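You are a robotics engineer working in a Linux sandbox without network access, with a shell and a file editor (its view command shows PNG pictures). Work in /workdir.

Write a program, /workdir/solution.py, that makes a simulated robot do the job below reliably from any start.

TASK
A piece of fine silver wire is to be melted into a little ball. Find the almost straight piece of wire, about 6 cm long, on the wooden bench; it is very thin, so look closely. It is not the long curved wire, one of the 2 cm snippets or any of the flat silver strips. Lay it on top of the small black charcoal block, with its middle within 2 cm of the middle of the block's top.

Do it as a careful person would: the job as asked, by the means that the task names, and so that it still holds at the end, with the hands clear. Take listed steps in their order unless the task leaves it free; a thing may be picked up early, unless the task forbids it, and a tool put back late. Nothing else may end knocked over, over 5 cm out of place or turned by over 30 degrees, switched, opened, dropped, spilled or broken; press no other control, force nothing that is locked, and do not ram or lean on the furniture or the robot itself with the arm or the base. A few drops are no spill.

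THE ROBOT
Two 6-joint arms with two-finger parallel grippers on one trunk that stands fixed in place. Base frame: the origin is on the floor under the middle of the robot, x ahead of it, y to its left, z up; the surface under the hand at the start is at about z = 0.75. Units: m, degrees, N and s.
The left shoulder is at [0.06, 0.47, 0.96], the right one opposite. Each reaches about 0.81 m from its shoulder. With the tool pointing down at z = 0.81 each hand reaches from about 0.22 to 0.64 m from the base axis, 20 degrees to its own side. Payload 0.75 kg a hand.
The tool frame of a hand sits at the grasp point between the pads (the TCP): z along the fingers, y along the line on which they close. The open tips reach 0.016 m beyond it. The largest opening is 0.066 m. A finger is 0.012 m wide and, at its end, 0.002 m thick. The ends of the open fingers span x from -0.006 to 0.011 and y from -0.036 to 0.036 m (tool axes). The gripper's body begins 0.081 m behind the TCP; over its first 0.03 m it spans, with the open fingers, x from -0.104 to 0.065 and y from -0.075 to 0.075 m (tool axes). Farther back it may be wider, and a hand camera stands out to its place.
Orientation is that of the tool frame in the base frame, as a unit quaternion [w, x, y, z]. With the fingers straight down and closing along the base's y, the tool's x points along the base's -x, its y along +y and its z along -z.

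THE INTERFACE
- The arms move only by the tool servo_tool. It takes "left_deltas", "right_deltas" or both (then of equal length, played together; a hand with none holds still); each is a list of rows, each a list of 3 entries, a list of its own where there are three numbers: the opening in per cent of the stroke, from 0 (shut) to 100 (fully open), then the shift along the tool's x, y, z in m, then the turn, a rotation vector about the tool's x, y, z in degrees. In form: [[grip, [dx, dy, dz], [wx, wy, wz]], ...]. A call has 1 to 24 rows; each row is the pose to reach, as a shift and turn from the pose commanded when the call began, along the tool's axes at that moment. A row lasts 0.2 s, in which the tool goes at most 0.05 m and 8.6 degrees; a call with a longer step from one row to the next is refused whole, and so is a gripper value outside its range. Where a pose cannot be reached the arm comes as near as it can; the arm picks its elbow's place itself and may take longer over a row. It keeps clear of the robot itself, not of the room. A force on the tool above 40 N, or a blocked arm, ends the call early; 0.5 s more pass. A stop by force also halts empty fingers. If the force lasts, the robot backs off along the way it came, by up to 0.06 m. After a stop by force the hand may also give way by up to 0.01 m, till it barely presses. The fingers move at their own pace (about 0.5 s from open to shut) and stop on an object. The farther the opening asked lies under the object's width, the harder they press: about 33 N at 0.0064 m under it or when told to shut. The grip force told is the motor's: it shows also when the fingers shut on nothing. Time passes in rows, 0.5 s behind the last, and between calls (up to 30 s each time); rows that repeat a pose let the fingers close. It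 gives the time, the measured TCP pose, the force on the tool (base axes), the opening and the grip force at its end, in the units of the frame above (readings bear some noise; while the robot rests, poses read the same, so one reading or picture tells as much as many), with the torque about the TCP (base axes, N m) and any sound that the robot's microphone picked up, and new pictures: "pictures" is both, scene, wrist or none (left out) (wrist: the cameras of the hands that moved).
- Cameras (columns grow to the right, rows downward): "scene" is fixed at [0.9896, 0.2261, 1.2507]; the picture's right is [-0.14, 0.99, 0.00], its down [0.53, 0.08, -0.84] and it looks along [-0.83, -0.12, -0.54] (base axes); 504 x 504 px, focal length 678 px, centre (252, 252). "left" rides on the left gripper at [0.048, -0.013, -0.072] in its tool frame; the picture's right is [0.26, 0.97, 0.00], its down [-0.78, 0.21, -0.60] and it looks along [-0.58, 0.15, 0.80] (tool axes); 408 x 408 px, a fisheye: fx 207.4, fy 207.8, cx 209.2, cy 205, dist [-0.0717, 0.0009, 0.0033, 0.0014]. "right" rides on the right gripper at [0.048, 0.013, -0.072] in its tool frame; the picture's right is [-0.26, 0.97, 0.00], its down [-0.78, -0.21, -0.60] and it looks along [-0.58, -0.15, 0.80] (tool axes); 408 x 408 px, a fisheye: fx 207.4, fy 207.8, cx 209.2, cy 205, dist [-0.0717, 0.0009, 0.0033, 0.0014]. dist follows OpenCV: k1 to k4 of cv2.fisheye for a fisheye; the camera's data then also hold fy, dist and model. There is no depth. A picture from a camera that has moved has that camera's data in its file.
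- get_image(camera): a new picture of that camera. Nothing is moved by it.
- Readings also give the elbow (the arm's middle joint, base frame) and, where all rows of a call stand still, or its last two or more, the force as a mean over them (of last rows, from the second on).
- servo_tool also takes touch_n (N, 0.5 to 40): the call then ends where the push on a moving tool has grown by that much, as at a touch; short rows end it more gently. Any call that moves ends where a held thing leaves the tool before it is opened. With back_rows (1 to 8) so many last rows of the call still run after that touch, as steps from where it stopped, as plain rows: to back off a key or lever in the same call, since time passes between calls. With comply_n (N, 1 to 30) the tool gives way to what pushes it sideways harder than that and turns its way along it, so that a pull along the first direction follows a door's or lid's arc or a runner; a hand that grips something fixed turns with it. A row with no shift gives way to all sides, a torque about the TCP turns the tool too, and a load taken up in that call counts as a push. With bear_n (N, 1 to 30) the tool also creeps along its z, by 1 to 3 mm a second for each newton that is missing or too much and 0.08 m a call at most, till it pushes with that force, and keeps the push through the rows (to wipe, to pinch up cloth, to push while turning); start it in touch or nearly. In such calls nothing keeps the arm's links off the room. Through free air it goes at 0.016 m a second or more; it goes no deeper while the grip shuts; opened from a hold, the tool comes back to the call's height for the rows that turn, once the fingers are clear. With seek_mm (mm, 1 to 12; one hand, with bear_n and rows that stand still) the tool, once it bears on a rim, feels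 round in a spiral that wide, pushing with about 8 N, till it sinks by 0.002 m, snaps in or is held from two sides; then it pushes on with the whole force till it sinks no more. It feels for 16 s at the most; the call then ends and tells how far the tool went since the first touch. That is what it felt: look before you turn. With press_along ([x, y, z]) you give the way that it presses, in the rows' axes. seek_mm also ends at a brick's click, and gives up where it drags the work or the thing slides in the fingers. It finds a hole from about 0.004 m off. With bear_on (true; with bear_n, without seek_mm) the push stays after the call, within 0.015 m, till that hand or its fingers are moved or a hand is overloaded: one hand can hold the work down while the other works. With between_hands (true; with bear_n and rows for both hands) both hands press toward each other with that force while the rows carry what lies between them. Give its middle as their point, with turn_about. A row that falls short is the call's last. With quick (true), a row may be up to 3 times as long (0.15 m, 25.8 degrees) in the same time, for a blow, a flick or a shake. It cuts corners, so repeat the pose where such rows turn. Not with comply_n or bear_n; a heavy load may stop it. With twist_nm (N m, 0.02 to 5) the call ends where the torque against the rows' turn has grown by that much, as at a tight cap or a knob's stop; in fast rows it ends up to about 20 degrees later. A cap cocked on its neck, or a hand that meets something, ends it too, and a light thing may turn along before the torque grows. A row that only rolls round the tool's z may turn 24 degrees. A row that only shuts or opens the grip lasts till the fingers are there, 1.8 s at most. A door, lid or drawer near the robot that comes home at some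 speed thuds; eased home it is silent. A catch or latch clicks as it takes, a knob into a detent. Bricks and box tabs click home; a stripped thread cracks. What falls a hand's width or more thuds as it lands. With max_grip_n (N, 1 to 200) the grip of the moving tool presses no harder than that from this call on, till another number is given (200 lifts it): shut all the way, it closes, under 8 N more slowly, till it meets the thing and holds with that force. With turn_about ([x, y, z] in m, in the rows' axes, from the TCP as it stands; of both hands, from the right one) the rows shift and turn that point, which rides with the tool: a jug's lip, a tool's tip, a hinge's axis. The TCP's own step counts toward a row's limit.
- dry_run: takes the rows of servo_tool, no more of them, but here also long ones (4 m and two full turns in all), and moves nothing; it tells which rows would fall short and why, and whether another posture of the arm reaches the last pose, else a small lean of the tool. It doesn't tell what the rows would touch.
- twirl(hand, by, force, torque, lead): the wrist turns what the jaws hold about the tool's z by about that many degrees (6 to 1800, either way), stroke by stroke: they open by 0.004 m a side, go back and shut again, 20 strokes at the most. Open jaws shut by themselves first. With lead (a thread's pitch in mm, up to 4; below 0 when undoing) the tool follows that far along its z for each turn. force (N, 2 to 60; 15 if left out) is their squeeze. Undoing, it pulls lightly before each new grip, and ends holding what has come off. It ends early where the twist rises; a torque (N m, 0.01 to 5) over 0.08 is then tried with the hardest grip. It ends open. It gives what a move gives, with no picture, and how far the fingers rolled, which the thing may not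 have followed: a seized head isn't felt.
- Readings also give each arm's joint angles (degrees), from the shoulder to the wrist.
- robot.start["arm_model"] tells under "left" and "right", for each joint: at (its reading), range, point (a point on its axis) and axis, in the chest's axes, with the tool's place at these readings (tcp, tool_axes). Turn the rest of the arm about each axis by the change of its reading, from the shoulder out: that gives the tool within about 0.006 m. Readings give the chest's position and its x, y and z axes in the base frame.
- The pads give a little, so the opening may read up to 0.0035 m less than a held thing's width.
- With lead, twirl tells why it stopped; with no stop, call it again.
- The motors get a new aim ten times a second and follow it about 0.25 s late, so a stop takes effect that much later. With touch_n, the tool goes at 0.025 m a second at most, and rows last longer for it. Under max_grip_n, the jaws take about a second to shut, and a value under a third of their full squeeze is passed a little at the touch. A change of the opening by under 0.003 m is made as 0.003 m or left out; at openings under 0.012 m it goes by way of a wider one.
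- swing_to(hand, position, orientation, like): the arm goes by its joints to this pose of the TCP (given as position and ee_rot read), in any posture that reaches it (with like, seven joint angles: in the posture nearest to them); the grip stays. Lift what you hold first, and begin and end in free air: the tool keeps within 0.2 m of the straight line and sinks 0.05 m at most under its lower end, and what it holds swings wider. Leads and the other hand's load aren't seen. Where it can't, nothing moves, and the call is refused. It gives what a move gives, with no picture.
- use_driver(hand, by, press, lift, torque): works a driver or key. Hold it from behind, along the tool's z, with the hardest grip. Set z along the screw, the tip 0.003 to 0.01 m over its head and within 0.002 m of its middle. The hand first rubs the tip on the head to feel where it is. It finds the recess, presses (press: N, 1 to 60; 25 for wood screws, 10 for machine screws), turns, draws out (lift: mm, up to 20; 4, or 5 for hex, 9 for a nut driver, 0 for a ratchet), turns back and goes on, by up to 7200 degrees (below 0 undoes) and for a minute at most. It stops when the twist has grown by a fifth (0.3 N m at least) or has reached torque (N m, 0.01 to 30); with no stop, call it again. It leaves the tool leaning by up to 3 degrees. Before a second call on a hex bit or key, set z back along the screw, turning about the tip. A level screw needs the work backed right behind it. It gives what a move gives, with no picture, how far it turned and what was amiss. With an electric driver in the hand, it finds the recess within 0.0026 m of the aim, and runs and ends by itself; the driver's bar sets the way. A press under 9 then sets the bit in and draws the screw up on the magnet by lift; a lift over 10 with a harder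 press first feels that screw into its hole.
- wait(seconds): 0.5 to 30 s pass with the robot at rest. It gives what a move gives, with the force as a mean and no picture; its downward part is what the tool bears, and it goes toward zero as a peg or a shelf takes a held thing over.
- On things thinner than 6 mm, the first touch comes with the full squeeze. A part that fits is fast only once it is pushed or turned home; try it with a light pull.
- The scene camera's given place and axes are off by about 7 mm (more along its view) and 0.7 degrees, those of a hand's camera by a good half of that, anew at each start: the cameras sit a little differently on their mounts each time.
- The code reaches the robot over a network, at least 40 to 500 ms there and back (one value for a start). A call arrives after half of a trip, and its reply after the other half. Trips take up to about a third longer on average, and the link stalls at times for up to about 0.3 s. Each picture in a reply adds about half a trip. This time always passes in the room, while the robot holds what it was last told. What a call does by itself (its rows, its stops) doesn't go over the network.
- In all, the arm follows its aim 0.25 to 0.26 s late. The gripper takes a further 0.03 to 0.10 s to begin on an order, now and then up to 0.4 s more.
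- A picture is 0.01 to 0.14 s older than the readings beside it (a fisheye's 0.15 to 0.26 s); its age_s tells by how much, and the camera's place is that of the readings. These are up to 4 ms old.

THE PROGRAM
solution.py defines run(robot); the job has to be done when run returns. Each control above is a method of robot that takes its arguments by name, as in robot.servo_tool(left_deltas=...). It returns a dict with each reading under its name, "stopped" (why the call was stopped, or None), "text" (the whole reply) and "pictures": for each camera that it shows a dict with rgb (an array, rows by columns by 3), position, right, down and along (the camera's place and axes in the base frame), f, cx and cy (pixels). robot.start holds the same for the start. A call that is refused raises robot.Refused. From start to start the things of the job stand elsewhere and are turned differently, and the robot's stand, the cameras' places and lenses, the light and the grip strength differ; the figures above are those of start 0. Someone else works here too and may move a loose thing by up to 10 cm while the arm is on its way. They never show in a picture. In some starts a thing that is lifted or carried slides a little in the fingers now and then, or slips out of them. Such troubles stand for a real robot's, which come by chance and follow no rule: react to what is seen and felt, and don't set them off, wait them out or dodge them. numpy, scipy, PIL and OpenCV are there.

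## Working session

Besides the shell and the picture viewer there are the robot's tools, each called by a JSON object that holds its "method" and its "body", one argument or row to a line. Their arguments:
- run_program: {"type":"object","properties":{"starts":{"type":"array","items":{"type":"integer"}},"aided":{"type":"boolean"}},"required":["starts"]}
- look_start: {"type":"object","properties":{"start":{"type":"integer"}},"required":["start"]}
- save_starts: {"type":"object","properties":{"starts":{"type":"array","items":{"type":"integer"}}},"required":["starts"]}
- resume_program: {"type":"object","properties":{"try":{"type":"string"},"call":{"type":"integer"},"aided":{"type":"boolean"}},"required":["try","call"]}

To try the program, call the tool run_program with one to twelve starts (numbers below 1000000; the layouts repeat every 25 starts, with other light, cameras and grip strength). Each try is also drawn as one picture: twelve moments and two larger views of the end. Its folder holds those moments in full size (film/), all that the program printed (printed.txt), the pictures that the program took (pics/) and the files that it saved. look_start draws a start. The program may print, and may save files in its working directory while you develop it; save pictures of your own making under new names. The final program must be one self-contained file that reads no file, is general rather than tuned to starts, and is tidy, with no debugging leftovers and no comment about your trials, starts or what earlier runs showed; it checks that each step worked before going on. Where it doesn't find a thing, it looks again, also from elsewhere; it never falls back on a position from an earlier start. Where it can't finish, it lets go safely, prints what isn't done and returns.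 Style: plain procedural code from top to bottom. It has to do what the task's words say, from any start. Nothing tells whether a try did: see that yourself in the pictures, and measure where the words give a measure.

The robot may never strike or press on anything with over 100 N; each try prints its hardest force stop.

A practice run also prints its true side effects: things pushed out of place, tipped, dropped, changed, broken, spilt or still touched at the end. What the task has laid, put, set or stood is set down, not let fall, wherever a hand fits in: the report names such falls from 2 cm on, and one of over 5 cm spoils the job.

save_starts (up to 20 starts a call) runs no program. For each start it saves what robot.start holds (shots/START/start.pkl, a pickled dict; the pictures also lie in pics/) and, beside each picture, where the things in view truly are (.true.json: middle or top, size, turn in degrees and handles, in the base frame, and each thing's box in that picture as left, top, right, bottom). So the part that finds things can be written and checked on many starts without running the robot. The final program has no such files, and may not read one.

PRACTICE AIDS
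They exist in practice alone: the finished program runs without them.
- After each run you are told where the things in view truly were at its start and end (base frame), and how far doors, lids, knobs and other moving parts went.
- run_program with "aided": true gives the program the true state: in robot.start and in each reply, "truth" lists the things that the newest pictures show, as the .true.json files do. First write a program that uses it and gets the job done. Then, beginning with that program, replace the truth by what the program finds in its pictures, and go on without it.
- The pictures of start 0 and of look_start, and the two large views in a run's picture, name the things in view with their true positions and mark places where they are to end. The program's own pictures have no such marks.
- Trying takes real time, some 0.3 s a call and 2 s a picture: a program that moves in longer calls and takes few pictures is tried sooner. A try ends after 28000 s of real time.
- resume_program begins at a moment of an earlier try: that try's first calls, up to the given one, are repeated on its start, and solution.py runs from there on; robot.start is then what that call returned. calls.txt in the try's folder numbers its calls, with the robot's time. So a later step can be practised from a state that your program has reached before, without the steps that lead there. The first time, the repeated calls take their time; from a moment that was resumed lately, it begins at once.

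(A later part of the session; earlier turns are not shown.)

{"method": "run_program", "body": {
  "starts": [3,7],
  "aided": true
}}

```text
start 3: the program crashed; ended at 58 s after 30 calls; force stops 0; side effects: wire short on the floor; wire short was dropped, not set down; picture: runs/034_start3/film.png
truly, at the start (base frame, m): short silver wire middle [0.345, -0.005, 0.75], turned -90.0 degrees; charcoal block middle [0.613, 0.098, 0.76], turned 179.0 degrees; silver bezel strip middle [0.328, 0.204, 0.751], turned -90.0 degrees; long silver offcut middle [0.38, 0.231, 0.75], turned -90.0 degrees; first silver bezel strip bend middle [0.336, 0.186, 0.75], turned to 0.0 degrees (shut 0.0, open 80.0); short silver offcut middle [0.394, 0.228, 0.75], turned -90.0 degrees; second silver bezel strip bend middle [0.345, 0.17, 0.75], turned to 0.0 degrees (shut 0.0, open 80.0); brass tweezers middle [0.44, 0.221, 0.755], turned 46.0 degrees; third silver bezel strip bend middle [0.352, 0.154, 0.751], turned to 0.0 degrees (shut 0.0, open 80.0); brass tweezers arm middle [0.439, 0.227, 0.755], turned to -0.0 degrees (shut 0.0, open 4.0); fourth silver bezel strip bend middle [0.358, 0.141, 0.752], turned to 0.0 degrees (shut 0.0, open 80.0); soldering pick middle [0.434, 0.177, 0.754], turned 43.0 degrees; silver star plate middle [0.464, 0.143, 0.75], turned -90.0 degrees; silver star plate middle [0.487, 0.176, 0.75], turned -90.0 degrees; torch igniter button middle [0.585, -0.075, 0.897], slid to -0.0 (shut 0.0, open 0.005); torch gas knob middle [0.585, -0.1, 0.875], turned to 0.0 degrees (shut 0.0, open 120.0)
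truly, at the end (base frame, m): charcoal block middle [0.613, 0.098, 0.76], turned 179.0 degrees; fourth silver bezel strip bend middle [0.358, 0.141, 0.752], turned to 0.0 degrees (shut 0.0, open 80.0); third silver bezel strip bend middle [0.352, 0.154, 0.751], turned to 0.0 degrees (shut 0.0, open 80.0); second silver bezel strip bend middle [0.345, 0.17, 0.75], turned to 0.0 degrees (shut 0.0, open 80.0); first silver bezel strip bend middle [0.336, 0.186, 0.75], turned to 0.0 degrees (shut 0.0, open 80.0); silver bezel strip middle [0.328, 0.204, 0.751], turned -90.0 degrees; soldering pick middle [0.434, 0.177, 0.754], turned 43.0 degrees; long silver offcut middle [0.38, 0.231, 0.75], turned -90.0 degrees; short silver offcut middle [0.394, 0.228, 0.75], turned -90.0 degrees; silver star plate middle [0.47, 0.115, 0.75], turned -90.0 degrees; silver star plate middle [0.464, 0.143, 0.75], turned -90.0 degrees; brass tweezers middle [0.44, 0.221, 0.755], turned 46.0 degrees; brass tweezers arm middle [0.439, 0.227, 0.755], turned to -0.0 degrees (shut 0.0, open 4.0); silver star plate middle [0.487, 0.176, 0.75], turned -90.0 degrees; steel bench block middle [0.35, -0.3, 0.76], turned -86.0 degrees; jewellers hammer middle [0.39, -0.419, 0.762], turned 2.0 degrees
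truly, parts that move: first silver bezel strip bend turns from 0 (shut) to 80 (open) degrees: 0 at the start, 0 to 0 on the way, 0 at the end; second silver bezel strip bend turns from 0 (shut) to 80 (open) degrees: 0 at the start, 0 to 0 on the way, 0 at the end; third silver bezel strip bend turns from 0 (shut) to 80 (open) degrees: 0 at the start, 0 to 0 on the way, 0 at the end; brass tweezers arm turns from 0 (shut) to 4 (open) degrees: -0 at the start, -0 to -0 on the way, -0 at the end; fourth silver bezel strip bend turns from 0 (shut) to 80 (open) degrees: 0 at the start, 0 to 0 on the way, 0 at the end; torch igniter button slides from 0 (shut) to 5 (open) mm: -0 at the start, -0 to -0 on the way, -0 at the end; torch gas knob turns from 0 (shut) to 120 (open) degrees: 0 at the start, 0 to 0 on the way, 0 at the end; third hand jaw turns from 0 (shut) to 10 (open) degrees: -0 at the start, -0 to -0 on the way, -0 at the end
Traceback (most recent call last):
  File "solution.py", line 229, in run
    try: trial(robot)
         ~~~~~^^^^^^^
  File "solution.py", line 370, in trial
    w=locate(robot); at,hd,s=w['at'],w['heading'],w['side']; h=hd+90; R=tool_axes(h)
                             ~^^^^^^
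TypeError: 'NoneType' object is not subscriptable

start 7: the program ran to its end; ended at 124 s after 66 calls; force stops 0; side effects: none; picture: runs/034_start7/film.png
truly, at the start (base frame, m): short silver wire middle [0.337, 0.201, 0.75], turned -90.0 degrees; charcoal block middle [0.495, 0.158, 0.76], turned 25.0 degrees; soldering block middle [0.409, 0.556, 0.786], turned -69.0 degrees; third hand jaw middle [0.58, 0.439, 0.826], turned to -0.0 degrees (shut 0.0, open 10.0); long silver offcut middle [0.38, 0.331, 0.75], turned -90.0 degrees; short silver offcut middle [0.394, 0.328, 0.75], turned -90.0 degrees; brass tweezers arm middle [0.439, 0.327, 0.755], turned to -0.0 degrees (shut 0.0, open 4.0); brass tweezers middle [0.44, 0.321, 0.755], turned 46.0 degrees; soldering board middle [0.451, 0.565, 0.771], turned -90.0 degrees; third hand arm middle [0.59, 0.401, 0.818], turned to 0.0 degrees (shut -25.0, open 50.0); silver bezel strip middle [0.328, 0.304, 0.751], turned -90.0 degrees; wire rack middle [0.443, 0.576, 0.757], turned -90.0 degrees; first silver bezel strip bend middle [0.336, 0.286, 0.75], turned to 0.0 degrees (shut 0.0, open 80.0); soldering pick middle [0.434, 0.277, 0.754], turned 43.0 degrees; third hand swivel middle [0.61, 0.371, 0.818], turned to 0.0 degrees (shut -80.0, open 80.0); second silver bezel strip bend middle [0.345, 0.27, 0.75], turned to 0.0 degrees (shut 0.0, open 80.0)
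truly, at the end (base frame, m): short silver wire middle [0.339, 0.195, 0.75], turned -32.0 degrees; charcoal block middle [0.495, 0.158, 0.76], turned 25.0 degrees; fourth silver bezel strip bend middle [0.358, 0.241, 0.752], turned to 0.0 degrees (shut 0.0, open 80.0); third silver bezel strip bend middle [0.352, 0.254, 0.751], turned to 0.0 degrees (shut 0.0, open 80.0); second silver bezel strip bend middle [0.345, 0.27, 0.75], turned to 0.0 degrees (shut 0.0, open 80.0); first silver bezel strip bend middle [0.336, 0.286, 0.75], turned to 0.0 degrees (shut 0.0, open 80.0); soldering pick middle [0.434, 0.277, 0.754], turned 43.0 degrees; silver bezel strip middle [0.328, 0.304, 0.751], turned -90.0 degrees; thin silver offcut middle [0.447, 0.186, 0.75], turned -90.0 degrees; third long silver wire bend middle [0.394, 0.1, 0.75], turned to -0.0 degrees (shut 0.0, open 80.0); silver star plate middle [0.47, 0.215, 0.75], turned -90.0 degrees; silver star plate middle [0.464, 0.243, 0.75], turned -90.0 degrees; long silver offcut middle [0.38, 0.331, 0.75], turned -90.0 degrees; short silver offcut middle [0.394, 0.328, 0.75], turned -90.0 degrees; brass tweezers middle [0.44, 0.321, 0.755], turned 46.0 degrees; brass tweezers arm middle [0.439, 0.327, 0.755], turned to -0.0 degrees (shut 0.0, open 4.0)
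truly, parts that move: third hand jaw turns from 0 (shut) to 10 (open) degrees: -0 at the start, -0 to -0 on the way, -0 at the end; brass tweezers arm turns from 0 (shut) to 4 (open) degrees: -0 at the start, -0 to -0 on the way, -0 at the end; third hand arm turns from -25 (shut) to 50 (open) degrees: 0 at the start, 0 to 0 on the way, 0 at the end; first silver bezel strip bend turns from 0 (shut) to 80 (open) degrees: 0 at the start, 0 to 0 on the way, 0 at the end; third hand swivel turns from -80 (shut) to 80 (open) degrees: 0 at the start, 0 to 0 on the way, 0 at the end; second silver bezel strip bend turns from 0 (shut) to 80 (open) degrees: 0 at the start, 0 to 0 on the way, 0 at the end; torch igniter button slides from 0 (shut) to 5 (open) mm: -0 at the start, -0 to -0 on the way, -0 at the end; torch gas knob turns from 0 (shut) to 120 (open) degrees: 0 at the start, 0 to 0 on the way, 0 at the end
```

```bash
cd /workdir; cat runs/034*/notes.txt | grep -v settle | sed -e 's/np.float64//g'
```

```text
look survey 355 390 shift [ 2.4 -1.6 -4.7] twist [-0.7  0.7  1.2] tip [0.4253 0.0546 0.9351]
G 45 press 2 land [30.0, 0.3, 17.1, 6, 0, 0] [(2.6), (0.5), (2.0), (0.4), (-0.2), (0.0), 'o']
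   (-15, 0, 0) tip -8,-0 0 wire -7,-0 -1.0 t 7 z 17.6 F [11.0, -20.0, 9.0]
   (-15, 0, 0) tip -13,-0 -0 wire -13,-1 0.0 t 7 z 17.7 F [10.0, -20.0, 8.0]
   (15, 0, 0) tip 6,1 0 wire 6,2 0.0 t 5 z 17.4 F [-9.0, 16.0, 6.0]
   (15, 0, 0) tip 14,2 -0 wire 14,2 0.0 t 5 z 17.3 F [-13.0, 24.0, 6.0]
   (0, -12, 0) tip 1,-4 0 wire 2,-4 0.0 t 5 z 17.3 F [5.0, 1.0, 8.0]
   (0, -12, 0) tip 1,-9 -0 wire -15,-4 11.0 t 60 z 16.5 F [9.0, -9.0, 2.0]
   (0, 12, 0) tip 0,-7 -0 wire -86,-33 57.0 t 180 z 16.1 F [-10.0, 11.0, 8.0]
   (0, 12, 0) tip 1,8 -0 wire 0,0 0.0 t 180 z 16.2 F [-12.0, 12.0, 6.0]
   (0, 0, 25) tip 2,10 25 wire 0,0 0.0 t 180 z 16.1 F [14.0, -22.0, 6.0]
   (0, 0, -25) tip -3,-6 -24 wire 0,0 0.0 t 180 z 16.2 F [-16.0, 22.0, 8.0]
look survey 326 343 shift [10.8  9.9  2. ] twist [ 0.8  2.4 -0.1] tip [0.4321 0.0589 0.9305]
G 45 press 2 land [29.9, 0.1, 15.7, 8, 0, 0] [(2.3), (1.9), (1.7), (-0.1), (-0.4), (-0.4), 'o']
   (-15, 0, 0) tip -4,1 0 wire -3,0 0.0 t 5 z 16.1 F [8.0, -12.0, 9.0]
   (-15, 0, 0) tip -12,1 0 wire -11,1 0.0 t 5 z 16.4 F [10.0, -16.0, 10.0]
   (15, 0, 0) tip 1,-0 0 wire 0,0 0.0 t 1 z 16.0 F [-9.0, 10.0, 7.0]
   (15, 0, 0) tip 15,-0 0 wire 13,0 1.0 t 1 z 15.6 F [-9.0, 11.0, 7.0]
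   (0, -12, 0) tip 3,-4 0 wire 3,-3 0.0 t 4 z 15.6 F [12.0, -3.0, 10.0]
   (0, -12, 0) tip 3,-10 0 wire 2,-10 1.0 t 7 z 15.7 F [15.0, -5.0, 10.0]
   (0, 12, 0) tip -0,0 -0 wire 0,0 0.0 t 3 z 16.0 F [-5.0, 4.0, 7.0]
   (0, 12, 0) tip -2,10 0 wire -1,10 -1.0 t 0 z 15.9 F [-11.0, 7.0, 8.0]
   (0, 0, 25) tip -0,5 25 wire -1,1 17.0 t 1 z 16.0 F [-5.0, 8.0, 8.0]
   (0, 0, -25) tip -0,-4 -25 wire -0,-1 -16.0 t 0 z 15.7 F [-8.0, 7.0, 8.0]
G 20 press 2 land [12.6, 0.0, 15.6, 8, 0, 1] [(1.2), (-0.4), (1.4), (0.2), (-0.3), (0.7), 'o']
   (-15, 0, 0) tip -5,0 0 wire -5,0 0.0 t 2 z 15.5 F [9.0, -13.0, 8.0]
   (-15, 0, 0) tip -13,0 0 wire -12,0 0.0 t 2 z 15.7 F [10.0, -15.0, 8.0]
   (15, 0, 0) tip 2,0 0 wire 1,-0 0.0 t 2 z 15.7 F [-9.0, 11.0, 4.0]
   (15, 0, 0) tip 16,-0 -0 wire 13,0 -1.0 t 1 z 15.7 F [-11.0, 12.0, 9.0]
   (0, -12, 0) tip 3,-6 0 wire 2,-7 34.0 t 115 z 15.5 F [8.0, -1.0, 10.0]
   (0, -12, 0) tip 2,-8 0 wire 3,-8 1.0 t 117 z 15.6 F [14.0, -4.0, 10.0]
   (0, 12, 0) tip -0,0 -1 wire 0,0 -3.0 t 109 z 15.7 F [-7.0, 5.0, 9.0]
   (0, 12, 0) tip -2,10 -0 wire -2,10 -22.0 t 60 z 15.5 F [-12.0, 7.0, 8.0]
   (0, 0, 25) tip 1,5 25 wire -1,3 21.0 t 69 z 15.4 F [-2.0, 3.0, 8.0]
   (0, 0, -25) tip -2,-2 -25 wire 0,0 -25.0 t 68 z 15.3 F [-10.0, 8.0, 10.0]
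G 45 press 6 land [29.7, 0.1, 15.8, 9, 0, 179] [(2.5), (-3.1), (1.4), (0.5), (-0.3), (-0.3), 'o']
   (-15, 0, 0) tip -1,-1 0 wire -1,-1 0.0 t 172 z 16.2 F [8.0, -15.0, 14.0]
   (-15, 0, 0) tip -14,-2 0 wire -13,-2 0.0 t 175 z 16.1 F [9.0, -17.0, 13.0]
   (15, 0, 0) tip 0,-0 -0 wire 0,0 0.0 t 178 z 16.0 F [-7.0, 12.0, 11.0]
   (15, 0, 0) tip 12,0 0 wire 11,0 0.0 t 180 z 15.8 F [-8.0, 13.0, 10.0]
   (0, -12, 0) tip 4,-6 -0 wire 5,-6 0.0 t 176 z 15.8 F [-13.0, 9.0, 11.0]
   (0, -12, 0) tip 1,-12 0 wire 1,-11 0.0 t 175 z 15.7 F [-14.0, 9.0, 12.0]
   (0, 12, 0) tip 1,0 0 wire 0,0 0.0 t 176 z 16.0 F [11.0, -5.0, 12.0]
   (0, 12, 0) tip 2,8 -0 wire 2,7 0.0 t 178 z 16.2 F [14.0, -6.0, 12.0]
   (0, 0, 25) tip -0,4 25 wire 0,6 24.0 t 179 z 15.8 F [10.0, -5.0, 16.0]
   (0, 0, -25) tip 1,7 -25 wire 1,1 -7.0 t 175 z 15.7 F [2.0, -5.0, 12.0]
```

```bash
cd /workdir; ls; wc -l *.py; cat vis.py
```

```text
agg.py
cases.py
exp1.py
exp10.py
exp11.py
exp12.py
exp13.py
exp14.py
exp15.py
exp16.py
exp17.py
exp18.py
exp19.py
exp2.py
exp20.py
exp21.py
exp22.py
exp23.py
exp24.py
exp25.py
exp3.py
exp4.py
exp5.py
exp6.py
exp7.py
exp8.py
exp9.py
exp_common.py
exp_h.py
exp_j.py
pics
runs
shots
show.sh
solution.py
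start0
t_arm.py
t_life.py
t_probe.py
t_scan.py
t_scan2.py
t_scan3.py
t_scan4.py
t_scan5.py
t_tips.py
tmp
tools.py
vis.py
    22 agg.py
     1 cases.py
    24 exp1.py
    42 exp10.py
    43 exp11.py
    46 exp12.py
    50 exp13.py
    62 exp14.py
    59 exp15.py
    95 exp16.py
    22 exp17.py
    18 exp18.py
    57 exp19.py
    31 exp2.py
    21 exp20.py
    12 exp21.py
    22 exp22.py
    14 exp23.py
    22 exp24.py
    19 exp25.py
    26 exp3.py
    36 exp4.py
    11 exp5.py
    48 exp6.py
     6 exp7.py
    16 exp8.py
     9 exp9.py
    91 exp_common.py
    51 exp_h.py
    80 exp_j.py
   381 solution.py
    25 t_arm.py
     9 t_life.py
    11 t_probe.py
    14 t_scan.py
     8 t_scan2.py
    14 t_scan3.py
     7 t_scan4.py
    14 t_scan5.py
    44 t_tips.py
    28 tools.py
   139 vis.py
  1750 total
import numpy as np, cv2
from scipy.spatial.transform import Rotation
from scipy.optimize import least_squares
BENCH_Z=0.75
def turn(v): return Rotation.from_rotvec(v).as_matrix()
def make_view(p):
    axes=Rotation.from_matrix(np.array([p['right'],p['down'],p['along']],float).T).as_matrix()
    return dict(rgb=np.asarray(p['rgb']),at=np.array(p['position'],float),axes=axes,f=np.array([p['f'],p.get('fy',p['f'])]),
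                c=np.array([p['cx'],p['cy']])-0.5,dist=np.array(p['dist']) if p.get('model')=='fisheye' else None)
def project(view,P):
    q=(P-view['at'])@view['axes']
    r=np.hypot(q[...,0],q[...,1])+1e-9
    th=np.arctan2(r,q[...,2])
    if view['dist'] is None: rad=np.tan(np.minimum(th,1.4))
    else: rad=th*np.polyval(np.r_[view['dist'][::-1],1],np.minimum(th,1.6)**2)
    return q[...,:2]*(rad/r)[...,None]*view['f']+view['c']
def rays(view,uv):
    m=(np.asarray(uv,float)-view['c'])/view['f']
    r=np.hypot(m[...,0],m[...,1])+1e-9
    if view['dist'] is None: th=np.arctan(r)
    else:
        th=r
        for _ in range(12): th=r/np.polyval(np.r_[view['dist'][::-1],1],np.minimum(th,1.6)**2)
    return np.concatenate([m*(np.sin(th)/r)[...,None],np.cos(th)[...,None]],-1)@view['axes'].T
def sample(view,img,P,interp=cv2.INTER_LINEAR):
    uv=project(view,P).astype(np.float32)
    return cv2.remap(img,uv[...,0],uv[...,1],interp)
def grid(x0,x1,y0,y1,step,z=BENCH_Z):
    X,Y=np.meshgrid(np.arange(x0,x1,step),np.arange(y0,y1,step),indexing='ij')
    return np.dstack([X,Y,np.full_like(X,z)])
MAP=grid(0.2,0.75,-0.25,0.42,0.001)
def blur(a,s): return cv2.GaussianBlur(a,(0,0),s)
def disc(r): return cv2.getStructuringElement(cv2.MORPH_ELLIPSE,(2*r+1,2*r+1))
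def wood_mask(view):
    lg=np.log(blur(view['rgb'].astype(np.float32),0.8)+4)
    feat=np.dstack([lg.mean(2),lg[...,0]-lg[...,2],lg[...,1]-(lg[...,0]+lg[...,2])/2])
    s=sample(view,feat,grid(0.3,0.58,-0.08,0.24,0.004)).reshape(-1,3)
    s=s[s[:,0]>np.percentile(s[:,0],90)-0.7]
    m=np.median(s,0)
    d=feat-m
    view['feat']=feat; view['wood_colour']=m
    return ((d[...,0]>-0.5)&(d[...,0]<0.5)&(np.abs(d[...,1])<0.3)&(np.abs(d[...,2])<0.08)).astype(np.uint8)
def grain(view):
    if 'wood' not in view: view['wood']=wood_mask(view)
    inner=cv2.erode(view['wood'],disc(2)).astype(np.float32)
    uv=project(view,MAP).astype(np.float32)
    g=cv2.remap(view['feat'][...,0],uv[...,0],uv[...,1],cv2.INTER_LINEAR)
    m=(cv2.remap(inner,uv[...,0],uv[...,1],cv2.INTER_LINEAR)>0.99).astype(np.float32)
    d=MAP-view['at']; dist=np.linalg.norm(d,axis=2)
    m*=dist**2/np.abs(d[...,2])/view['f'][0]<0.0035
    sm=lambda a,s: blur(a*m,s)/(blur(m,s)+1e-4)
    h=sm(g,1.0)-sm(g,5.0)
    h=np.clip(h/np.sqrt(sm(h*h,8)+1e-5),-2,2)*m
    return h,m
def register(view,ref,reaches=(35,12,5,3),verbose=False):
    view=dict(view); at0,axes0=view['at'],view['axes']
    for reach in reaches:
        h,m=grain(view)
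        half=24 if reach>8 else 16
        A=[];B=[];W=[]
        gx,gy=np.gradient(h)
        e=half+reach
        for i in range(e,h.shape[0]-e,16):
            for j in range(e,h.shape[1]-e,16):
                box=np.s_[i-half:i+half+1,j-half:j+half+1]
                if m[box].mean()<0.6 or ref[1][box].mean()<0.5: continue
                c=cv2.matchTemplate(ref[0][i-e:i+e+1,j-e:j+e+1],h[box],cv2.TM_CCORR)/np.sqrt((h[box]**2).sum()*h[box].size*0.8)
                a,b=np.unravel_index(c.argmax(),c.shape)
                if c[a,b]<0.3 or min(a,b)==0 or max(a,b)==2*reach: continue
                caa=2*c[a,b]-c[a-1,b]-c[a+1,b]+1e-6; cbb=2*c[a,b]-c[a,b-1]-c[a,b+1]+1e-6
                da=(c[a+1,b]-c[a-1,b])/2/caa; db=(c[a,b+1]-c[a,b-1])/2/cbb
                A.append(MAP[i,j]); B.append(MAP[i,j,:2]+0.001*np.array([a+da-reach,b+db-reach])); W.append(np.sqrt([caa,cbb])*c[a,b])
        if len(A)<8: return None
        A=np.array(A);B=np.array(B);W=np.array(W); W/=np.median(W)
        local=(A-view['at'])@view['axes']
        def misses(x):
            d=local@(turn(x[3:])@axes0).T; at=at0+x[:3]
            return at[:2]+d[:,:2]*((BENCH_Z-at[2])/d[:,2:])-B
        x=np.r_[view['at']-at0,Rotation.from_matrix(view['axes']@axes0.T).as_rotvec()]
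        for s in (reach*0.0004,reach*0.0002,max(reach*0.0001,0.0005)):
            x=least_squares(lambda x:np.r_[(misses(x)*W).ravel()/s,x[:3]/0.015,x[3:]/0.08],x,loss='cauchy',x_scale=[.01]*3+[.05]*3).x
        view['at']=at0+x[:3]; view['axes']=turn(x[3:])@axes0
        err=np.linalg.norm(misses(x),axis=1)
        view['agree']=int((err<0.0015).sum()); view['tried']=len(A)
        if verbose: print(reach,len(A),view['agree'],np.round(np.median(err)*1000,2),np.round(x[:3]*1000,1),np.round(np.degrees(x[3:]),2))
    return view

WIRE_LENGTH=0.058; WIRE_BOW=0.0024
STEP=0.0005
def unit(deg): return np.array([np.cos(np.radians(deg)),np.sin(np.radians(deg)),0.0])
def line_evidence(view,centre,reach,heading,z=BENCH_Z):
    """rows across, columns along heading"""
    t=np.arange(-reach,reach+STEP/2,STEP)
    P=np.array([centre[0],centre[1],z])+t[:,None,None]*unit(heading+90)+t[None,:,None]*unit(heading)
    return P
def flat_view(view,centre,reach,z=BENCH_Z):
    t=np.arange(-reach,reach+STEP/2,STEP)
    P=np.array([centre[0],centre[1],z])+t[:,None,None]*unit(90)+t[None,:,None]*unit(0)
    lum=np.log(view['rgb'].astype(np.float32).mean(2)+6)
    if 'wood' not in view: view['wood']=wood_mask(view)
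    ok=(view['feat'][...,0]>view['wood_colour'][0]-0.7).astype(np.float32)
    return sample(view,lum,P,cv2.INTER_CUBIC),sample(view,ok,P)
def wire_candidates(view,centre,reach,count=5,headings=np.arange(-90,90,2.5),dbg=None):
    L,ok=flat_view(view,centre,reach)
    n=L.shape[0]; mid=(n-1)/2
    pixel=np.linalg.norm(view['at']-[centre[0],centre[1],BENCH_Z])/view['f'][0]
    d=int(np.clip(round(1.7*pixel/STEP),3,5))
    found=[]
    best=np.full((n,n),-9,np.float32)
    for heading in headings:
        M=cv2.getRotationMatrix2D((mid,mid),float(heading),1)
        l=cv2.warpAffine(L,M,(n,n),flags=cv2.INTER_CUBIC,borderMode=cv2.BORDER_REPLICATE)
        m=cv2.warpAffine(ok,M,(n,n))
        s=cv2.blur(l,(7,1)); a,b=np.roll(s,d,0),np.roll(s,-d,0)
        a2,b2=np.roll(s,d+3,0),np.roll(s,-d-3,0)
        lo=np.minimum(np.minimum(a,b),np.minimum(a2,b2)+0.04); hi=np.maximum(np.maximum(a,b),np.maximum(a2,b2)-0.04)
        e=np.maximum(lo-l,l-hi)
        e=cv2.dilate(e,np.ones((2,5),np.uint8))
        e=np.clip(e/0.2,0,1)*np.roll(m,d+3,0)*np.roll(m,-d-3,0)
        e=cv2.blur(e,(10,1))
        for side in (1,-1):
            def part(u,off=0): 
                return np.roll(e,(-int(round(side*WIRE_BOW*(2*u/WIRE_LENGTH)**2/STEP))+off,-int(round(u/STEP))),(0,1))
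            parts=[part(u) for u in (np.arange(12)-5.5)*WIRE_LENGTH/12]
            thirds=[sum(parts[i:i+3])/3 for i in range(0,12,3)]
            on=0.5*sum(thirds)/4+0.5*np.minimum.reduce(thirds)
            beside=(np.roll(on,6,0)+np.roll(on,-6,0)+np.roll(on,9,0)+np.roll(on,-9,0))/4
            beyond=np.maximum(*[cv2.dilate((part(k*0.0335)+part(k*0.0385))/2,np.ones((3,1),np.uint8)) for k in (1,-1)])
            score=on-beside-0.5*np.maximum(beyond-beside,0)
            for _ in range(3):
                i,j=np.unravel_index(score.argmax(),score.shape)
                p=np.array([centre[0],centre[1],BENCH_Z])+(i-mid)*STEP*unit(heading+90)+(j-mid)*STEP*unit(heading)
                found.append(dict(score=float(score[i,j]),at=p,heading=heading,side=side,on=float(on[i,j]),beyond=float(beyond[i,j])))
                score[max(i-8,0):i+8,max(j-60,0):j+60]=-9
    found.sort(key=lambda w:-w['score']); out=[]
    for w in found:
        if all(abs((w['at']-o['at'])@unit(o['heading']+90))>0.005 or np.linalg.norm(w['at']-o['at'])>0.04 for o in out): out.append(w)
        if len(out)==count: break
    return out
```

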